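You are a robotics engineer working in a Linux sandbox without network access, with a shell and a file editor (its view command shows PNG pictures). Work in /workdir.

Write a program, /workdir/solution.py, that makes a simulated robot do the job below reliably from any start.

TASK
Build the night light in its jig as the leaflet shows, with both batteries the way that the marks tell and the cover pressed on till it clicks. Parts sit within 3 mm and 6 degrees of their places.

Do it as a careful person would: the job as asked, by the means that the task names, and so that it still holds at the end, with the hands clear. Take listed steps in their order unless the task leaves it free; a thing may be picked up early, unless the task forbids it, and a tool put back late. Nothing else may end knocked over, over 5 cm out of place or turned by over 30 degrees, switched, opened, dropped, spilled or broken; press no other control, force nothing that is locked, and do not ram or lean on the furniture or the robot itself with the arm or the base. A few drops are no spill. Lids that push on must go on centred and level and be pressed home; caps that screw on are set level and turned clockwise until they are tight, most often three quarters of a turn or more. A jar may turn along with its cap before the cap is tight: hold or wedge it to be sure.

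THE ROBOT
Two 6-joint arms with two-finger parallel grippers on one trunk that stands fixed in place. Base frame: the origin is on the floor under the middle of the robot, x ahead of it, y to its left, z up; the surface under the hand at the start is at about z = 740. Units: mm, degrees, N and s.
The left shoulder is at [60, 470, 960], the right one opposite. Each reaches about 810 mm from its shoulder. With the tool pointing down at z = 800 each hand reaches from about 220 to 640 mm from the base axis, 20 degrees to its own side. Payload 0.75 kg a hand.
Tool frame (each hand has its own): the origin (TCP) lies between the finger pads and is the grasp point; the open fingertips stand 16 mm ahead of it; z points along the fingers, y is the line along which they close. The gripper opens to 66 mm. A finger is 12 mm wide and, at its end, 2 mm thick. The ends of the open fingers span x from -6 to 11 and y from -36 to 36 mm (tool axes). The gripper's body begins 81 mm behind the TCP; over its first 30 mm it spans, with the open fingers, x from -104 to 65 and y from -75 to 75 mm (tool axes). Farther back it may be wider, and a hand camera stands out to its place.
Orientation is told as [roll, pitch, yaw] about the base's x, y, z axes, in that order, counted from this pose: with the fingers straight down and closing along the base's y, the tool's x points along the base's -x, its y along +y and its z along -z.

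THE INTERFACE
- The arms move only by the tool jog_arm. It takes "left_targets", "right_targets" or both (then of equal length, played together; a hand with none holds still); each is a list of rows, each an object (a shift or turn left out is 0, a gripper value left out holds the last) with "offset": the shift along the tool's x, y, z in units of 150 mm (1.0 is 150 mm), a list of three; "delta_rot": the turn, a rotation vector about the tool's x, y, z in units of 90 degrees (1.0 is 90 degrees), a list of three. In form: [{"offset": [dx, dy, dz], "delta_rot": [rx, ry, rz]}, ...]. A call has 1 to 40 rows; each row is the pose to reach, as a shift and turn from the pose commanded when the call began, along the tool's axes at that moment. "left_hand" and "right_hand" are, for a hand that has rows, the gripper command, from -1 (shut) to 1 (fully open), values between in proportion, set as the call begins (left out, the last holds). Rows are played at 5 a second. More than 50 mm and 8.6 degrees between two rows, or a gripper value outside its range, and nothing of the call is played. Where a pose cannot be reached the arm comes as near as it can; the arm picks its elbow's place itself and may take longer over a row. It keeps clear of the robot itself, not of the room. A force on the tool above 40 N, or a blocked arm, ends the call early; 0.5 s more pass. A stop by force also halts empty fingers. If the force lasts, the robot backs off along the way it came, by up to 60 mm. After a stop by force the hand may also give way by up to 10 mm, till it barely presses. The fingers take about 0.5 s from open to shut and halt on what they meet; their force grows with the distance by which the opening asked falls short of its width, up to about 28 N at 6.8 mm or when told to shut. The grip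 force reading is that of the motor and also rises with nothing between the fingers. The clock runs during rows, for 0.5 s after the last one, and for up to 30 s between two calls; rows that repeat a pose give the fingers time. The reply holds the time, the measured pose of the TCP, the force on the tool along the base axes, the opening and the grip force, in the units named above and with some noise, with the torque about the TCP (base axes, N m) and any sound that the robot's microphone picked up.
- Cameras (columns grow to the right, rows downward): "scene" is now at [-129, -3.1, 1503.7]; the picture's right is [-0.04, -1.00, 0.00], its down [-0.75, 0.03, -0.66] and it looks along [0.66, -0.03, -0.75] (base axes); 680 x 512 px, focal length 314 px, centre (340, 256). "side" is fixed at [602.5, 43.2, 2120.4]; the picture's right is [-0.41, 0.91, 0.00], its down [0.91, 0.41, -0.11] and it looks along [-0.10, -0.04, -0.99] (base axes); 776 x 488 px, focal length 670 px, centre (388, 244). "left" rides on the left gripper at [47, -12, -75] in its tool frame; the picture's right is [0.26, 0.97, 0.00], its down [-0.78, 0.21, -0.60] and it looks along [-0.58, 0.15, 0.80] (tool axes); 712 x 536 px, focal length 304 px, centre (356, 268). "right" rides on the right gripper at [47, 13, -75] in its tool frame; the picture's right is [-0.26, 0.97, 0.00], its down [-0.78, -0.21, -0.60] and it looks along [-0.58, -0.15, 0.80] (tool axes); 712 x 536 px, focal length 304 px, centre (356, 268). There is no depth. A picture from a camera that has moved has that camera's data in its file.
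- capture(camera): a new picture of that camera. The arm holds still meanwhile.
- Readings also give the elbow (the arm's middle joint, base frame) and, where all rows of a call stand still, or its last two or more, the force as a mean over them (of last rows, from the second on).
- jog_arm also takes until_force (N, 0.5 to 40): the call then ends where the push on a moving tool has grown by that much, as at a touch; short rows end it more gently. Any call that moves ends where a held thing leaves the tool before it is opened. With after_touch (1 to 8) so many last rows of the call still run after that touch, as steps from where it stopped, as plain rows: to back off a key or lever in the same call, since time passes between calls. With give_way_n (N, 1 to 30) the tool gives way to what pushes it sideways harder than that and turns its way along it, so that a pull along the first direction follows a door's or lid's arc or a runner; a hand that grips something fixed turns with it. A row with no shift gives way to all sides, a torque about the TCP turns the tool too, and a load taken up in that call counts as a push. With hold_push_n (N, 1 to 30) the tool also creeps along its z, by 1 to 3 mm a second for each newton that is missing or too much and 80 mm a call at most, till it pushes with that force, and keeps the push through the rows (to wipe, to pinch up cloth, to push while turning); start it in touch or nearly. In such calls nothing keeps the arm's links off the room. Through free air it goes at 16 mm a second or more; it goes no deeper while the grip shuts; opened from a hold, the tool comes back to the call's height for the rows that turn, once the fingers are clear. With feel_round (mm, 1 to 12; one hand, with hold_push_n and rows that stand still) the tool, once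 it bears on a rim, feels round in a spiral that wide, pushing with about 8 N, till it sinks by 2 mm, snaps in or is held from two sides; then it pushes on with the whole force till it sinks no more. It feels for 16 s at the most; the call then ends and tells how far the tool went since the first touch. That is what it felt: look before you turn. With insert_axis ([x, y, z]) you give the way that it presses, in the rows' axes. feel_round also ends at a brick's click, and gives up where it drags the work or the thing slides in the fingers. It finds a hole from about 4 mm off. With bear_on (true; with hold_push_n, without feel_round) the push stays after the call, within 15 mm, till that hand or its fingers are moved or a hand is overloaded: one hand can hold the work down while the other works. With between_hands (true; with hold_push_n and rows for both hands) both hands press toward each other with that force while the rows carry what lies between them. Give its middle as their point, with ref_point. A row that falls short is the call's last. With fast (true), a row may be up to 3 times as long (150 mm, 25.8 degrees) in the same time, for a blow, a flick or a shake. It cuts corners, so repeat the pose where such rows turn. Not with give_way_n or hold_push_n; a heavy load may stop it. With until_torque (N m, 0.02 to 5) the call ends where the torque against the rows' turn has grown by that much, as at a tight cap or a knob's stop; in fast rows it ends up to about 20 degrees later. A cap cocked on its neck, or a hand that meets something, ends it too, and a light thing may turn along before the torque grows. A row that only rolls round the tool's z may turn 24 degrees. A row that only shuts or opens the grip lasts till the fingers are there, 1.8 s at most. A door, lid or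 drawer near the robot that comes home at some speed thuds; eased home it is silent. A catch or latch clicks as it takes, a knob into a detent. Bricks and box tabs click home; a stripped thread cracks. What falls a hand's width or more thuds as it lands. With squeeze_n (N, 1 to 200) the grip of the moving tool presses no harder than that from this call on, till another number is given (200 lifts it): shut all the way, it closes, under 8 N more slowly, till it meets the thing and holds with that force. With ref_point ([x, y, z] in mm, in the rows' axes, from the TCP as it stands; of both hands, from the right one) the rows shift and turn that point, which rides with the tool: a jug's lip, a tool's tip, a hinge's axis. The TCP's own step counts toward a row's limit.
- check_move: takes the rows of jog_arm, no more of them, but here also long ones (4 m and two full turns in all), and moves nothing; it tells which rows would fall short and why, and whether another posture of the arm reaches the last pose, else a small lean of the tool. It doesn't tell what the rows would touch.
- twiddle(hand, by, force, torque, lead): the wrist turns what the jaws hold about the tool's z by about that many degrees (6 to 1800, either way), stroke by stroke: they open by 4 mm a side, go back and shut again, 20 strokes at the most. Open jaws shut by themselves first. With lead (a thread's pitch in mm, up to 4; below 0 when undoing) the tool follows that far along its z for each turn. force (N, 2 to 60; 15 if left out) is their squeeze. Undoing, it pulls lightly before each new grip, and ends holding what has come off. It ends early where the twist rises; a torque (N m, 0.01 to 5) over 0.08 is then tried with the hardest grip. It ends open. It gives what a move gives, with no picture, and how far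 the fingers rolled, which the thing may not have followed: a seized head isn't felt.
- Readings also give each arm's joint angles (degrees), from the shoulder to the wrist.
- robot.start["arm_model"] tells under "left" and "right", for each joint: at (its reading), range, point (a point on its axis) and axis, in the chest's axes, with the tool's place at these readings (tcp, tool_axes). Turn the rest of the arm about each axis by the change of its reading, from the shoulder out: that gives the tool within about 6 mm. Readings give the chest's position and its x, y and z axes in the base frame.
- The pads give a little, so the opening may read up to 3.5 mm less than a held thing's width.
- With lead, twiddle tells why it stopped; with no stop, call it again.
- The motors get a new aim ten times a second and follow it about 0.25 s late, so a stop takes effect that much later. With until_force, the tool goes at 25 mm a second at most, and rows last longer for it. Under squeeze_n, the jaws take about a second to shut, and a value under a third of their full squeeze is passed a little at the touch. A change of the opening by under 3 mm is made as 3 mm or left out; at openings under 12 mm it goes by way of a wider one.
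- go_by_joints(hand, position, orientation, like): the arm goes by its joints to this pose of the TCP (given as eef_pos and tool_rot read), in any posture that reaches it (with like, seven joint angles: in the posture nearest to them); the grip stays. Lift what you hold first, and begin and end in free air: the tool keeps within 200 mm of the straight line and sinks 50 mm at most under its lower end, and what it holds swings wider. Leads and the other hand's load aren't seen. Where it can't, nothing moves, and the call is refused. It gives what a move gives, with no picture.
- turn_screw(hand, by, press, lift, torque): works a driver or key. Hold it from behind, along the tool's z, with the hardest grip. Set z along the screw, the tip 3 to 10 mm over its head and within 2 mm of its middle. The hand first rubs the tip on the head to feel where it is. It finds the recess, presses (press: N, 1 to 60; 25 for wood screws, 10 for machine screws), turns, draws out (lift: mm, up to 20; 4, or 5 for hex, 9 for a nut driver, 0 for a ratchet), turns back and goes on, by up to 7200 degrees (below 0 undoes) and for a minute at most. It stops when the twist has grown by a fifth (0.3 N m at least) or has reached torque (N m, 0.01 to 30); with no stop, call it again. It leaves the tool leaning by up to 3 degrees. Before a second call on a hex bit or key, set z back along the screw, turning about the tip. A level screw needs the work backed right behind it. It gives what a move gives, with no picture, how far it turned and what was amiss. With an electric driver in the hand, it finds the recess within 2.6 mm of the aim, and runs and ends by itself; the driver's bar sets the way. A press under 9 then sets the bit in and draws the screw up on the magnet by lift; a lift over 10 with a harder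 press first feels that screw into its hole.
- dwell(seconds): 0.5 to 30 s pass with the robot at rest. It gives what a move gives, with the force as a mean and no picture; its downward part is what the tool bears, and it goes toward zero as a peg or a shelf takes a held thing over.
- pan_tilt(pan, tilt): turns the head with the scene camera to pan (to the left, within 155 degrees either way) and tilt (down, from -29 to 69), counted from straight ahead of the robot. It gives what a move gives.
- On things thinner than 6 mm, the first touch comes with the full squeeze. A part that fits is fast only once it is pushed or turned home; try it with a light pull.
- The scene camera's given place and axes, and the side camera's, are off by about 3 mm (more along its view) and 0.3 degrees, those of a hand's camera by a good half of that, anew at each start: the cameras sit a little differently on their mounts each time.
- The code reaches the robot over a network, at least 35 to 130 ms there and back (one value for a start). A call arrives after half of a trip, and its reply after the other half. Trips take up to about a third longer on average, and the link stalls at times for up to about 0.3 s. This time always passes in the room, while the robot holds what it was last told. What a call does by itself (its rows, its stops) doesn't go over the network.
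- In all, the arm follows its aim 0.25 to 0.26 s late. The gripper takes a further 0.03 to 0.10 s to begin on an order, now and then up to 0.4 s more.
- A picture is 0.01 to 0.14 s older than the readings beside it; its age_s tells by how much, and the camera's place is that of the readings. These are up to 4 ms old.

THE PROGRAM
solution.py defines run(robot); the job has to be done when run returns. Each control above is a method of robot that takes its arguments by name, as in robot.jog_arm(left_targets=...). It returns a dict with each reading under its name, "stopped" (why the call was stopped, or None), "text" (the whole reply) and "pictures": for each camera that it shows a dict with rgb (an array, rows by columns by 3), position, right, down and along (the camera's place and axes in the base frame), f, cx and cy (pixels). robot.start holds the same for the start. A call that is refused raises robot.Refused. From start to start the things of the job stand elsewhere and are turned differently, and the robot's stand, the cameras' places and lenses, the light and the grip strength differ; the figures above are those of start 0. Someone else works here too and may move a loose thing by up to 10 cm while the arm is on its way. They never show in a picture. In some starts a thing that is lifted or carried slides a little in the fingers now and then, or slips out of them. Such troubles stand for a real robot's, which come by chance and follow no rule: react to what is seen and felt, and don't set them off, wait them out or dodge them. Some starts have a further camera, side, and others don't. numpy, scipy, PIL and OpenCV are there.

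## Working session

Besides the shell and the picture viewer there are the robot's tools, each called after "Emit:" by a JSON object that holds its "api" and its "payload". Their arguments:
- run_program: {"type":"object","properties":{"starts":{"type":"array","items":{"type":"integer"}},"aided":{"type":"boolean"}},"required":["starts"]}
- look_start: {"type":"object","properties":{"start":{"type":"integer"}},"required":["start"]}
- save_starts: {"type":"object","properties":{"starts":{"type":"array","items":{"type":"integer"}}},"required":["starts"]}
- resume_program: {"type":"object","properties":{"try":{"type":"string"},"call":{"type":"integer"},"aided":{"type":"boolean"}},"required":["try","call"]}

Start 0 reads:
t: 0.0
left_eef_pos: [291.2, 748.4, 1012.6]
left_tool_rot: [-1.2, 1.1, 0.1]
left_ft_force: [-1.0, 0.1, 0.4]
left_torque: [0.02, 0.01, -0.02]
left_finger_gap: 66.0
left_finger_force: 0.0
left_joint angles: [-50.3, 2.2, 0.0, 96.5, -0.2, 83.0, -50.1]
left_elbow: [105.8, 525.0, 1256.9]
right_eef_pos: [355.0, -680.2, 1022.7]
right_tool_rot: [1.0, 1.4, -0.2]
right_ft_force: [-0.4, -0.7, 0.0]
right_torque: [-0.01, 0.04, 0.01]
right_finger_gap: 66.0
right_finger_force: 0.1
right_joint angles: [-35.5, 2.1, 0.0, 94.7, 0.0, 85.0, -35.3]
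right_elbow: [116.9, -511.1, 1258.0]
chest position: [0.2, 0.1, 960.1]
chest axes: [[1.0, -0.0002, 0.0], [0.0002, 1.0, 0.0], [0.0, 0.0, 1.0]]
head pan, tilt: [-2.3, 48.8]
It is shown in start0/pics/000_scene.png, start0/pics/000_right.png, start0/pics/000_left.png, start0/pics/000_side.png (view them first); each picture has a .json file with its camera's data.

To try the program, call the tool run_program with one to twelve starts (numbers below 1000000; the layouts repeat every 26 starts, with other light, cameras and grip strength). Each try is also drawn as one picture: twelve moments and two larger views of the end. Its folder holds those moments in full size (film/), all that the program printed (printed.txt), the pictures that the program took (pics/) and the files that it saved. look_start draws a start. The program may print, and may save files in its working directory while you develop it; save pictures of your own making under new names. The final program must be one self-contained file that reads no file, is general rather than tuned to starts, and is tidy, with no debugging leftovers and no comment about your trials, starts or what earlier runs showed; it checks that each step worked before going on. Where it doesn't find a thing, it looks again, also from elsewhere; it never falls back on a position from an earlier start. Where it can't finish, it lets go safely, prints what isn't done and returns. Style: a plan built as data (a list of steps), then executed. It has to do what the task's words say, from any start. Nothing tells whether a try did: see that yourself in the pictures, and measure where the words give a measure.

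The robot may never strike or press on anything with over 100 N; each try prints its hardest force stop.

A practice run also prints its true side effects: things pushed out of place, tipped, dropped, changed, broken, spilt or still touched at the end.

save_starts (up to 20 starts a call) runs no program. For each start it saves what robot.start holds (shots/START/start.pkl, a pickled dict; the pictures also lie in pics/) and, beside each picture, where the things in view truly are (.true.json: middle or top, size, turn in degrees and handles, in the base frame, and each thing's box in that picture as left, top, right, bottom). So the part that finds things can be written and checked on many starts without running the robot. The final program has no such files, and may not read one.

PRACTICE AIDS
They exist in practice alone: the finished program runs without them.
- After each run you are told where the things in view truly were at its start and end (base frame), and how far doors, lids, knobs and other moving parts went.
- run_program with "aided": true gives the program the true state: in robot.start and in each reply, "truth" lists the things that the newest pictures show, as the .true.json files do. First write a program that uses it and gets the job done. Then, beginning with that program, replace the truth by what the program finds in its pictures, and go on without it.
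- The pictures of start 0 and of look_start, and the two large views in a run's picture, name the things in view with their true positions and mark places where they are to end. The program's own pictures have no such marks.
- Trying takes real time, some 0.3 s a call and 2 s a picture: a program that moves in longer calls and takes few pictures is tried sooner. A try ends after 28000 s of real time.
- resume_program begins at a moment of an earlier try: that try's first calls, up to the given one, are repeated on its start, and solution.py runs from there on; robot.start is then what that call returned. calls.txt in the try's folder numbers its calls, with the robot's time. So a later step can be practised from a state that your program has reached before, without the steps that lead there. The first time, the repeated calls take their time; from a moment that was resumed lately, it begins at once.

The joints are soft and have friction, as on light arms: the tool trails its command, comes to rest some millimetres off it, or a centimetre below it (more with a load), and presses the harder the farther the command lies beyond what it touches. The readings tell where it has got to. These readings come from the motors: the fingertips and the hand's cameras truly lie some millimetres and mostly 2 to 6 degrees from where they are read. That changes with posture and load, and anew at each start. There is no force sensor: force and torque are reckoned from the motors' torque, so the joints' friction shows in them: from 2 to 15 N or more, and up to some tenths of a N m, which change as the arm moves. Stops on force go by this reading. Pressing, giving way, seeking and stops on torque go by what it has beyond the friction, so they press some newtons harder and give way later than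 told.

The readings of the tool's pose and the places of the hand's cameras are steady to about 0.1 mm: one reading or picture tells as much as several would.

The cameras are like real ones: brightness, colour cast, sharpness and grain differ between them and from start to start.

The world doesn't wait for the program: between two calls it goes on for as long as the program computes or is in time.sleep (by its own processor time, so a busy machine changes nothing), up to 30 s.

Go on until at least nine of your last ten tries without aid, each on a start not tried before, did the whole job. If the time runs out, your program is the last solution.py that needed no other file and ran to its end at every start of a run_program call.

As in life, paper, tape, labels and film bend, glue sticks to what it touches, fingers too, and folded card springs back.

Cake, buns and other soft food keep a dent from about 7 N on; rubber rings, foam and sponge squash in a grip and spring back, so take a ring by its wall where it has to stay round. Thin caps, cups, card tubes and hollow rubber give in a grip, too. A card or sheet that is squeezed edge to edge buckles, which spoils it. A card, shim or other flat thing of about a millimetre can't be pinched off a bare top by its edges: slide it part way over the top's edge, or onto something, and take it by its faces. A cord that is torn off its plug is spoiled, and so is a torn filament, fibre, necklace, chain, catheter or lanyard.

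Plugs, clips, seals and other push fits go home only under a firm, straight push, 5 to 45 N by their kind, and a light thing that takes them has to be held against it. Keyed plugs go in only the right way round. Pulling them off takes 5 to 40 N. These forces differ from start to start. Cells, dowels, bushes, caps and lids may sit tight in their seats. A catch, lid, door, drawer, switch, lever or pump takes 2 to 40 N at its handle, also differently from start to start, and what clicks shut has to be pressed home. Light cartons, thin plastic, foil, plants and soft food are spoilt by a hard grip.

```bash
cd /workdir; ls -laR . | head -50; cat start0/pics/*.json; nproc; free -g; python3 -c "import cv2, scipy, numpy; print(cv2.__version__, scipy.__version__, numpy.__version__)"; pip list 2>/dev/null
```

```text
.:
total 16
drwxr-xr-x  4 agent agent 4096 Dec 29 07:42 .
drwxr-xr-x 22 root  root  4096 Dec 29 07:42 ..
drwxr-xr-x  2 agent agent 4096 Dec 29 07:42 pics
drwxr-xr-x  3 agent agent 4096 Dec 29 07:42 start0

./pics:
total 8
drwxr-xr-x 2 agent agent 4096 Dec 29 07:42 .
drwxr-xr-x 4 agent agent 4096 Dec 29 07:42 ..

./start0:
total 12
drwxr-xr-x 3 agent agent 4096 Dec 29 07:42 .
drwxr-xr-x 4 agent agent 4096 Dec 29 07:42 ..
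drwxr-xr-x 2 agent agent 4096 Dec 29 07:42 pics

./start0/pics:
total 1828
drwxr-xr-x 2 agent agent   4096 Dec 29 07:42 .
drwxr-xr-x 3 agent agent   4096 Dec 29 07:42 ..
-rw-r--r-- 1 agent agent    195 Jan  1  1970 000_left.json
-rw-r--r-- 1 agent agent 409346 Jan  1  1970 000_left.png
-rw-r--r-- 1 agent agent    198 Jan  1  1970 000_right.json
-rw-r--r-- 1 agent agent 377731 Jan  1  1970 000_right.png
-rw-r--r-- 1 agent agent    197 Jan  1  1970 000_scene.json
-rw-r--r-- 1 agent agent 531048 Jan  1  1970 000_scene.png
-rw-r--r-- 1 agent agent    195 Jan  1  1970 000_side.json
-rw-r--r-- 1 agent agent 522990 Jan  1  1970 000_side.png
{"position": [245.6, 737.0, 1088.1], "right": [-0.259, 0.9657, -0.0149], "down": [0.7858, 0.2197, 0.5781], "along": [0.5616, 0.138, -0.8158], "f": 304.0, "cx": 356.0, "cy": 268.0, "age_s": 0.025}{"position": [309.5, -669.1, 1099.2], "right": [0.2597, 0.9656, 0.0112], "down": [0.7878, -0.2187, 0.5757], "along": [0.5585, -0.1407, -0.8176], "f": 304.0, "cx": 356.0, "cy": 268.0, "age_s": 0.013}{"position": [-129.0, -3.1, 1503.7], "right": [-0.0407, -0.9992, 0.0], "down": [-0.7522, 0.0306, -0.6582], "along": [0.6576, -0.0268, -0.7529], "f": 313.5, "cx": 340.0, "cy": 256.0, "age_s": 0.019}{"position": [602.5, 43.2, 2120.4], "right": [-0.4128, 0.9108, 0.0], "down": [0.9057, 0.4105, -0.1059], "along": [-0.0964, -0.0437, -0.9944], "f": 670.4, "cx": 388.0, "cy": 244.0, "age_s": 0.018}2
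               total        used        free      shared  buff/cache   available
Mem:               3           0           3           0           0           3
Swap:              0           0           0
4.12.0 1.16.1 2.3.5
```

View /workdir/start0/pics/000_scene.png

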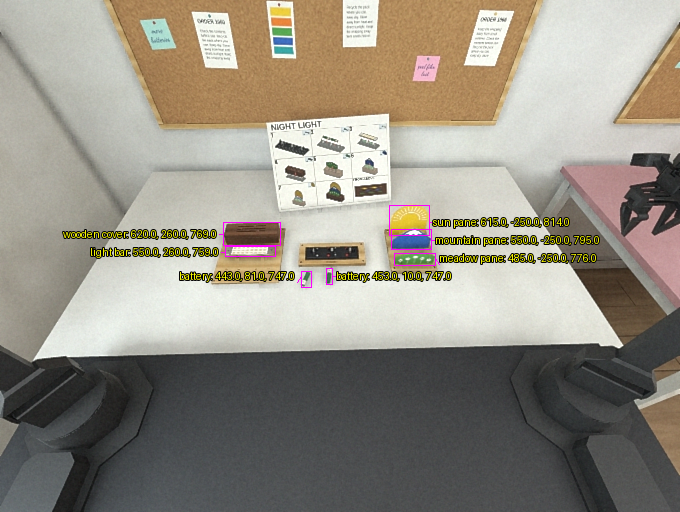

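View /workdir/start0/pics/000_right.png

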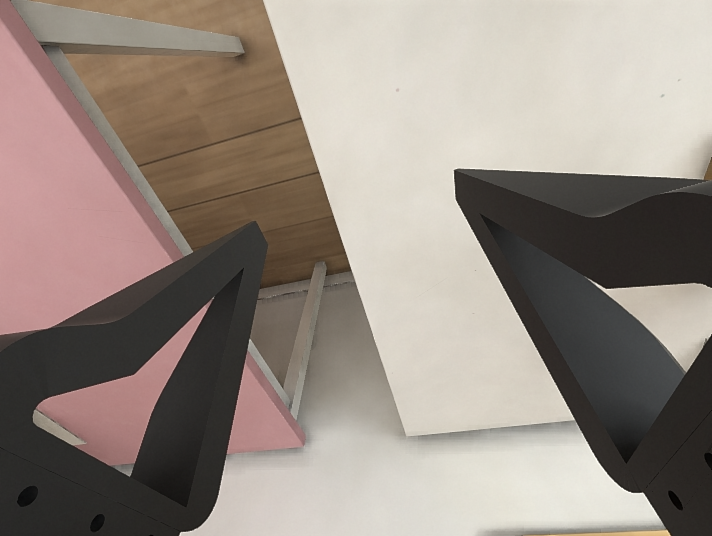

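View /workdir/start0/pics/000_left.png

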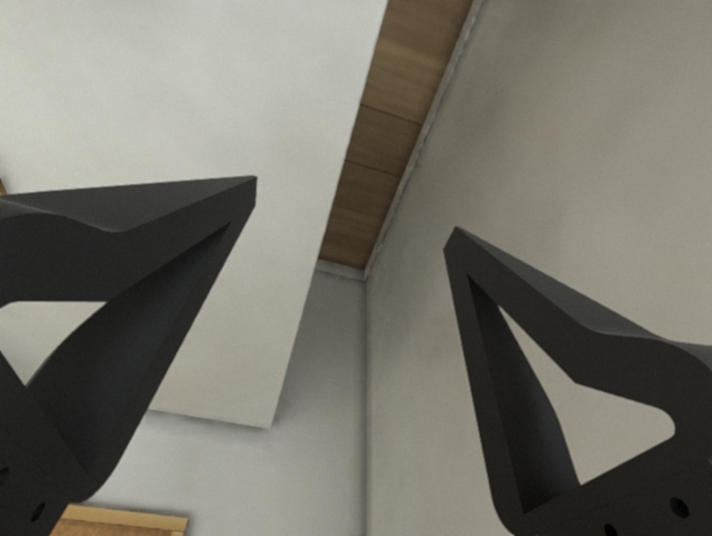

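View /workdir/start0/pics/000_side.png

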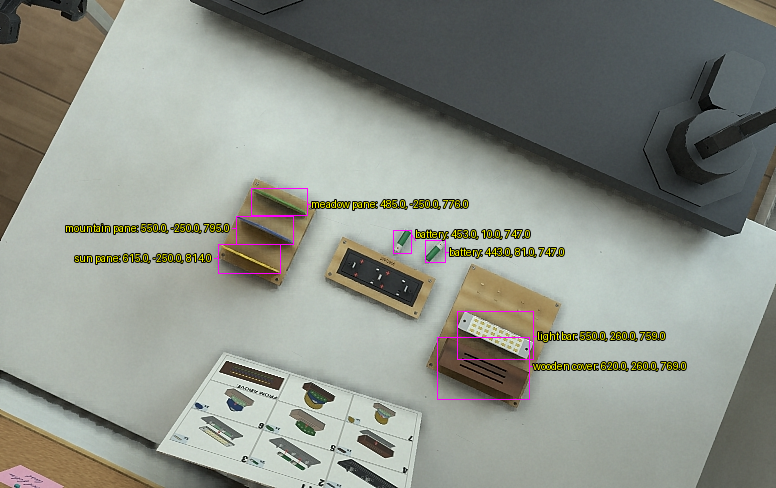

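Emit:
{"api": "save_starts", "payload": {"starts": [0,1,2,3,4,5,6,7,8,9,10,11,12]}}

```text
shots/0: start.pkl, pics/000_scene.true.json, pics/000_right.true.json, pics/000_left.true.json, pics/000_side.true.json
shots/1: start.pkl, pics/000_scene.true.json, pics/000_right.true.json, pics/000_left.true.json, pics/000_side.true.json
shots/2: start.pkl, pics/000_scene.true.json, pics/000_right.true.json, pics/000_left.true.json, pics/000_side.true.json
shots/3: start.pkl, pics/000_scene.true.json, pics/000_right.true.json, pics/000_left.true.json, pics/000_side.true.json
shots/4: start.pkl, pics/000_scene.true.json, pics/000_right.true.json, pics/000_left.true.json, pics/000_side.true.json
shots/5: start.pkl, pics/000_scene.true.json, pics/000_right.true.json, pics/000_left.true.json, pics/000_side.true.json
shots/6: start.pkl, pics/000_scene.true.json, pics/000_right.true.json, pics/000_left.true.json, pics/000_side.true.json
shots/7: start.pkl, pics/000_scene.true.json, pics/000_right.true.json, pics/000_left.true.json, pics/000_side.true.json
shots/8: start.pkl, pics/000_scene.true.json, pics/000_right.true.json, pics/000_left.true.json, pics/000_side.true.json
shots/9: start.pkl, pics/000_scene.true.json, pics/000_right.true.json, pics/000_left.true.json, pics/000_side.true.json
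shots/10: start.pkl, pics/000_scene.true.json, pics/000_right.true.json, pics/000_left.true.json, pics/000_side.true.json
shots/11: start.pkl, pics/000_scene.true.json, pics/000_right.true.json, pics/000_left.true.json, pics/000_side.true.json
shots/12: start.pkl, pics/000_scene.true.json, pics/000_right.true.json, pics/000_left.true.json, pics/000_side.true.json
```

```bash
cd /workdir; ls -R shots/0; cat shots/0/pics/000_scene.true.json; echo; python3 -c "
import pickle
s=pickle.load(open('shots/0/start.pkl','rb'))
for k,v in s.items():
    if k=='pictures':
        for c,p in v.items(): print(c,{a:(b if a!='rgb' else b.shape) for a,b in p.items()})
    else: print(k,':',v)
"
```

```text
shots/0:
pics
start.pkl

shots/0/pics:
000_left.json
000_left.png
000_left.true.json
000_right.json
000_right.png
000_right.true.json
000_scene.json
000_scene.png
000_scene.true.json
000_side.json
000_side.png
000_side.true.json
{"time_s": 0.0, "things": [{"name": "light bar", "centre": [550.0, 260.0, 759.0], "size": [152.0, 36.0, 7.0], "yaw": -90.0, "tilt": 0, "foot_top_z": [756.0, 763.0], "box": [225, 246, 275, 256]}, {"name": "meadow pane", "centre": [485.0, -250.0, 776.0], "size": [120.0, 3.0, 60.0], "yaw": -90.0, "tilt": 0, "foot_top_z": [746.0, 806.0], "box": [394, 253, 435, 265]}, {"name": "mountain pane", "centre": [550.0, -250.0, 795.0], "size": [120.0, 3.0, 98.0], "yaw": -90.0, "tilt": 0, "foot_top_z": [746.0, 844.0], "box": [391, 229, 431, 249]}, {"name": "sun pane", "centre": [615.0, -250.0, 814.0], "size": [120.0, 3.0, 136.0], "yaw": -90.0, "tilt": 0, "foot_top_z": [746.0, 882.0], "box": [389, 205, 429, 235]}, {"name": "battery", "centre": [443.0, 81.0, 747.0], "size": [50.0, 14.0, 14.0], "yaw": 162.0, "tilt": 0, "foot_top_z": [740.0, 754.0], "box": [301, 271, 311, 287]},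 {"name": "battery", "centre": [453.0, 10.0, 747.0], "size": [50.0, 14.0, 14.0], "yaw": -8.0, "tilt": 0, "foot_top_z": [740.0, 754.0], "box": [326, 268, 332, 284]}, {"name": "wooden cover", "centre": [620.0, 260.0, 769.0], "size": [170.0, 56.0, 43.0], "yaw": -89.0, "tilt": 0, "foot_top_z": [748.0, 790.0], "box": [223, 222, 280, 245]}]}
stopped : None
text : t: 0.0
left_eef_pos: [291.2, 748.4, 1012.6]
left_tool_rot: [-1.2, 1.1, 0.1]
left_ft_force: [-1.0, 0.1, 0.4]
left_torque: [0.02, 0.01, -0.02]
left_finger_gap: 66.0
left_finger_force: 0.0
left_joint angles: [-50.3, 2.2, 0.0, 96.5, -0.2, 83.0, -50.1]
left_elbow: [105.8, 525.0, 1256.9]
right_eef_pos: [355.0, -680.2, 1022.7]
right_tool_rot: [1.0, 1.4, -0.2]
right_ft_force: [-0.4, -0.7, 0.0]
right_torque: [-0.01, 0.04, 0.01]
right_finger_gap: 66.0
right_finger_force: 0.1
right_joint angles: [-35.5, 2.1, 0.0, 94.7, 0.0, 85.0, -35.3]
right_elbow: [116.9, -511.1, 1258.0]
chest position: [0.2, 0.1, 960.1]
chest axes: [[1.0, -0.0002, 0.0], [0.0002, 1.0, 0.0], [0.0, 0.0, 1.0]]
head pan, tilt: [-2.3, 48.8]
t : 0.0
left_eef_pos : [291.2, 748.4, 1012.6]
left_tool_rot : [-1.2, 1.1, 0.1]
left_ft_force : [-1.0, 0.1, 0.4]
left_torque : [0.02, 0.01, -0.02]
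left_finger_gap : 66.0
left_finger_force : 0.0
left_joint angles : [-50.3, 2.2, 0.0, 96.5, -0.2, 83.0, -50.1]
left_elbow : [105.8, 525.0, 1256.9]
right_eef_pos : [355.0, -680.2, 1022.7]
right_tool_rot : [1.0, 1.4, -0.2]
right_ft_force : [-0.4, -0.7, 0.0]
right_torque : [-0.01, 0.04, 0.01]
right_finger_gap : 66.0
right_finger_force : 0.1
right_joint angles : [-35.5, 2.1, 0.0, 94.7, 0.0, 85.0, -35.3]
right_elbow : [116.9, -511.1, 1258.0]
chest position : [0.2, 0.1, 960.1]
chest axes : [[1.0, -0.0002, 0.0], [0.0002, 1.0, 0.0], [0.0, 0.0, 1.0]]
head pan, tilt : [-2.3, 48.8]
scene {'position': array([-129. ,   -3.1, 1503.7]), 'right': array([-0.0407, -0.9992,  0.    ]), 'down': array([-0.7522,  0.0306, -0.6582]), 'along': array([ 0.6576, -0.0268, -0.7529]), 'f': 313.5, 'cx': 340.0, 'cy': 256.0, 'age_s': 0.019, 'rgb': (512, 680, 3)}
right {'position': array([ 309.5, -669.1, 1099.2]), 'right': array([0.2597, 0.9656, 0.0112]), 'down': array([ 0.7878, -0.2187,  0.5757]), 'along': array([ 0.5585, -0.1407, -0.8176]), 'f': 304.0, 'cx': 356.0, 'cy': 268.0, 'age_s': 0.013, 'rgb': (536, 712, 3)}
left {'position': array([ 245.6,  737. , 1088.1]), 'right': array([-0.259 ,  0.9657, -0.0149]), 'down': array([0.7858, 0.2197, 0.5781]), 'along': array([ 0.5616,  0.138 , -0.8158]), 'f': 304.0, 'cx': 356.0, 'cy': 268.0, 'age_s': 0.025, 'rgb': (536, 712, 3)}
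side {'position': array([ 602.5,   43.2, 2120.4]), 'right': array([-0.4128,  0.9108,  0.    ]), 'down': array([ 0.9057,  0.4105, -0.1059]), 'along': array([-0.0964, -0.0437, -0.9944]), 'f': 670.4, 'cx': 388.0, 'cy': 244.0, 'age_s': 0.018, 'rgb': (488, 776, 3)}
arm_model : {'left': {'at': [-50.26, 2.2, 0.0, 96.47, -0.15, 82.98, -50.12], 'range': [[-175.0, 175.0], [-104.0, 70.0], [0.0, 0.0], [2.0, 178.0], [-175.0, 175.0], [-105.0, 126.0], [-175.0, 175.0]], 'point': [[60.0, 470.0, -48.0], [60.0, 470.0, 0.0], [60.0, 470.0, 0.0], [105.4, 524.6, 297.5], [231.8, 676.7, 267.3], [295.0, 752.7, 252.2], [292.9, 750.5, 147.5]], 'axis': [[0.0, 0.0, -1.0], [-0.769, 0.6393, 0.0], [0.0, 0.0, 0.0], [-0.769, 0.6393, 0.0], [-0.632, -0.7602, 0.1508], [-0.7687, 0.6396, 0.0026], [0.0204, 0.0205, 0.9996]], 'slides': [False, False, False, False, False, False, False], 'tcp': [291.0, 748.6, 52.6], 'tool_axes': [[-0.9998, -0.0028, 0.0197], [-0.0032, 0.9998, -0.0204], [-0.0196, -0.0205, -0.9996]]}, 'right': {'at': [-35.46, 2.07, 0.0, 94.66, 0.0, 84.99, -35.28], 'range': [[-175.0, 175.0], [-104.0, 70.0], [0.0, 0.0], [2.0, 178.0], [-175.0, 175.0], [-105.0, 126.0], [-175.0, 175.0]], 'point': [[60.0, -470.0, -48.1], [60.0, -470.0, 0.0], [60.0, -470.0, 0.0], [117.3, -510.8, 297.7], [279.1, -626.1, 274.2], [360.0, -683.7, 262.5], [357.4, -681.9, 157.8]], 'axis': [[0.0, 0.0, 1.0], [0.5802, 0.8145, 0.0], [0.0, 0.0, 0.0], [0.5802, 0.8145, 0.0], [0.8089, -0.5762, -0.1172], [0.5802, 0.8145, 0.0], [-0.0245, 0.0175, -0.9995]], 'slides': [False, False, False, False, False, False, False], 'tcp': [355.1, -680.2, 62.8], 'tool_axes': [[-0.9997, 0.0039, 0.0238], [0.0043, 0.9998, 0.0174], [-0.0237, 0.0175, -0.9996]]}}
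```

Emit:
{"api": "save_starts", "payload": {"starts": [13,14,15,16,17,18,19,20,21,22,23,24,25]}}

```text
shots/13: start.pkl, pics/000_scene.true.json, pics/000_right.true.json, pics/000_left.true.json, pics/000_side.true.json
shots/14: start.pkl, pics/000_scene.true.json, pics/000_right.true.json, pics/000_left.true.json, pics/000_side.true.json
shots/15: start.pkl, pics/000_scene.true.json, pics/000_right.true.json, pics/000_left.true.json, pics/000_side.true.json
shots/16: start.pkl, pics/000_scene.true.json, pics/000_right.true.json, pics/000_left.true.json, pics/000_side.true.json
shots/17: start.pkl, pics/000_scene.true.json, pics/000_right.true.json, pics/000_left.true.json, pics/000_side.true.json
shots/18: start.pkl, pics/000_scene.true.json, pics/000_right.true.json, pics/000_left.true.json, pics/000_side.true.json
shots/19: start.pkl, pics/000_scene.true.json, pics/000_right.true.json, pics/000_left.true.json, pics/000_side.true.json
shots/20: start.pkl, pics/000_scene.true.json, pics/000_right.true.json, pics/000_left.true.json, pics/000_side.true.json
shots/21: start.pkl, pics/000_scene.true.json, pics/000_right.true.json, pics/000_left.true.json, pics/000_side.true.json
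shots/22: start.pkl, pics/000_scene.true.json, pics/000_right.true.json, pics/000_left.true.json, pics/000_side.true.json
shots/23: start.pkl, pics/000_scene.true.json, pics/000_right.true.json, pics/000_left.true.json, pics/000_side.true.json
shots/24: start.pkl, pics/000_scene.true.json, pics/000_right.true.json, pics/000_left.true.json, pics/000_side.true.json
shots/25: start.pkl, pics/000_scene.true.json, pics/000_right.true.json, pics/000_left.true.json, pics/000_side.true.json
```

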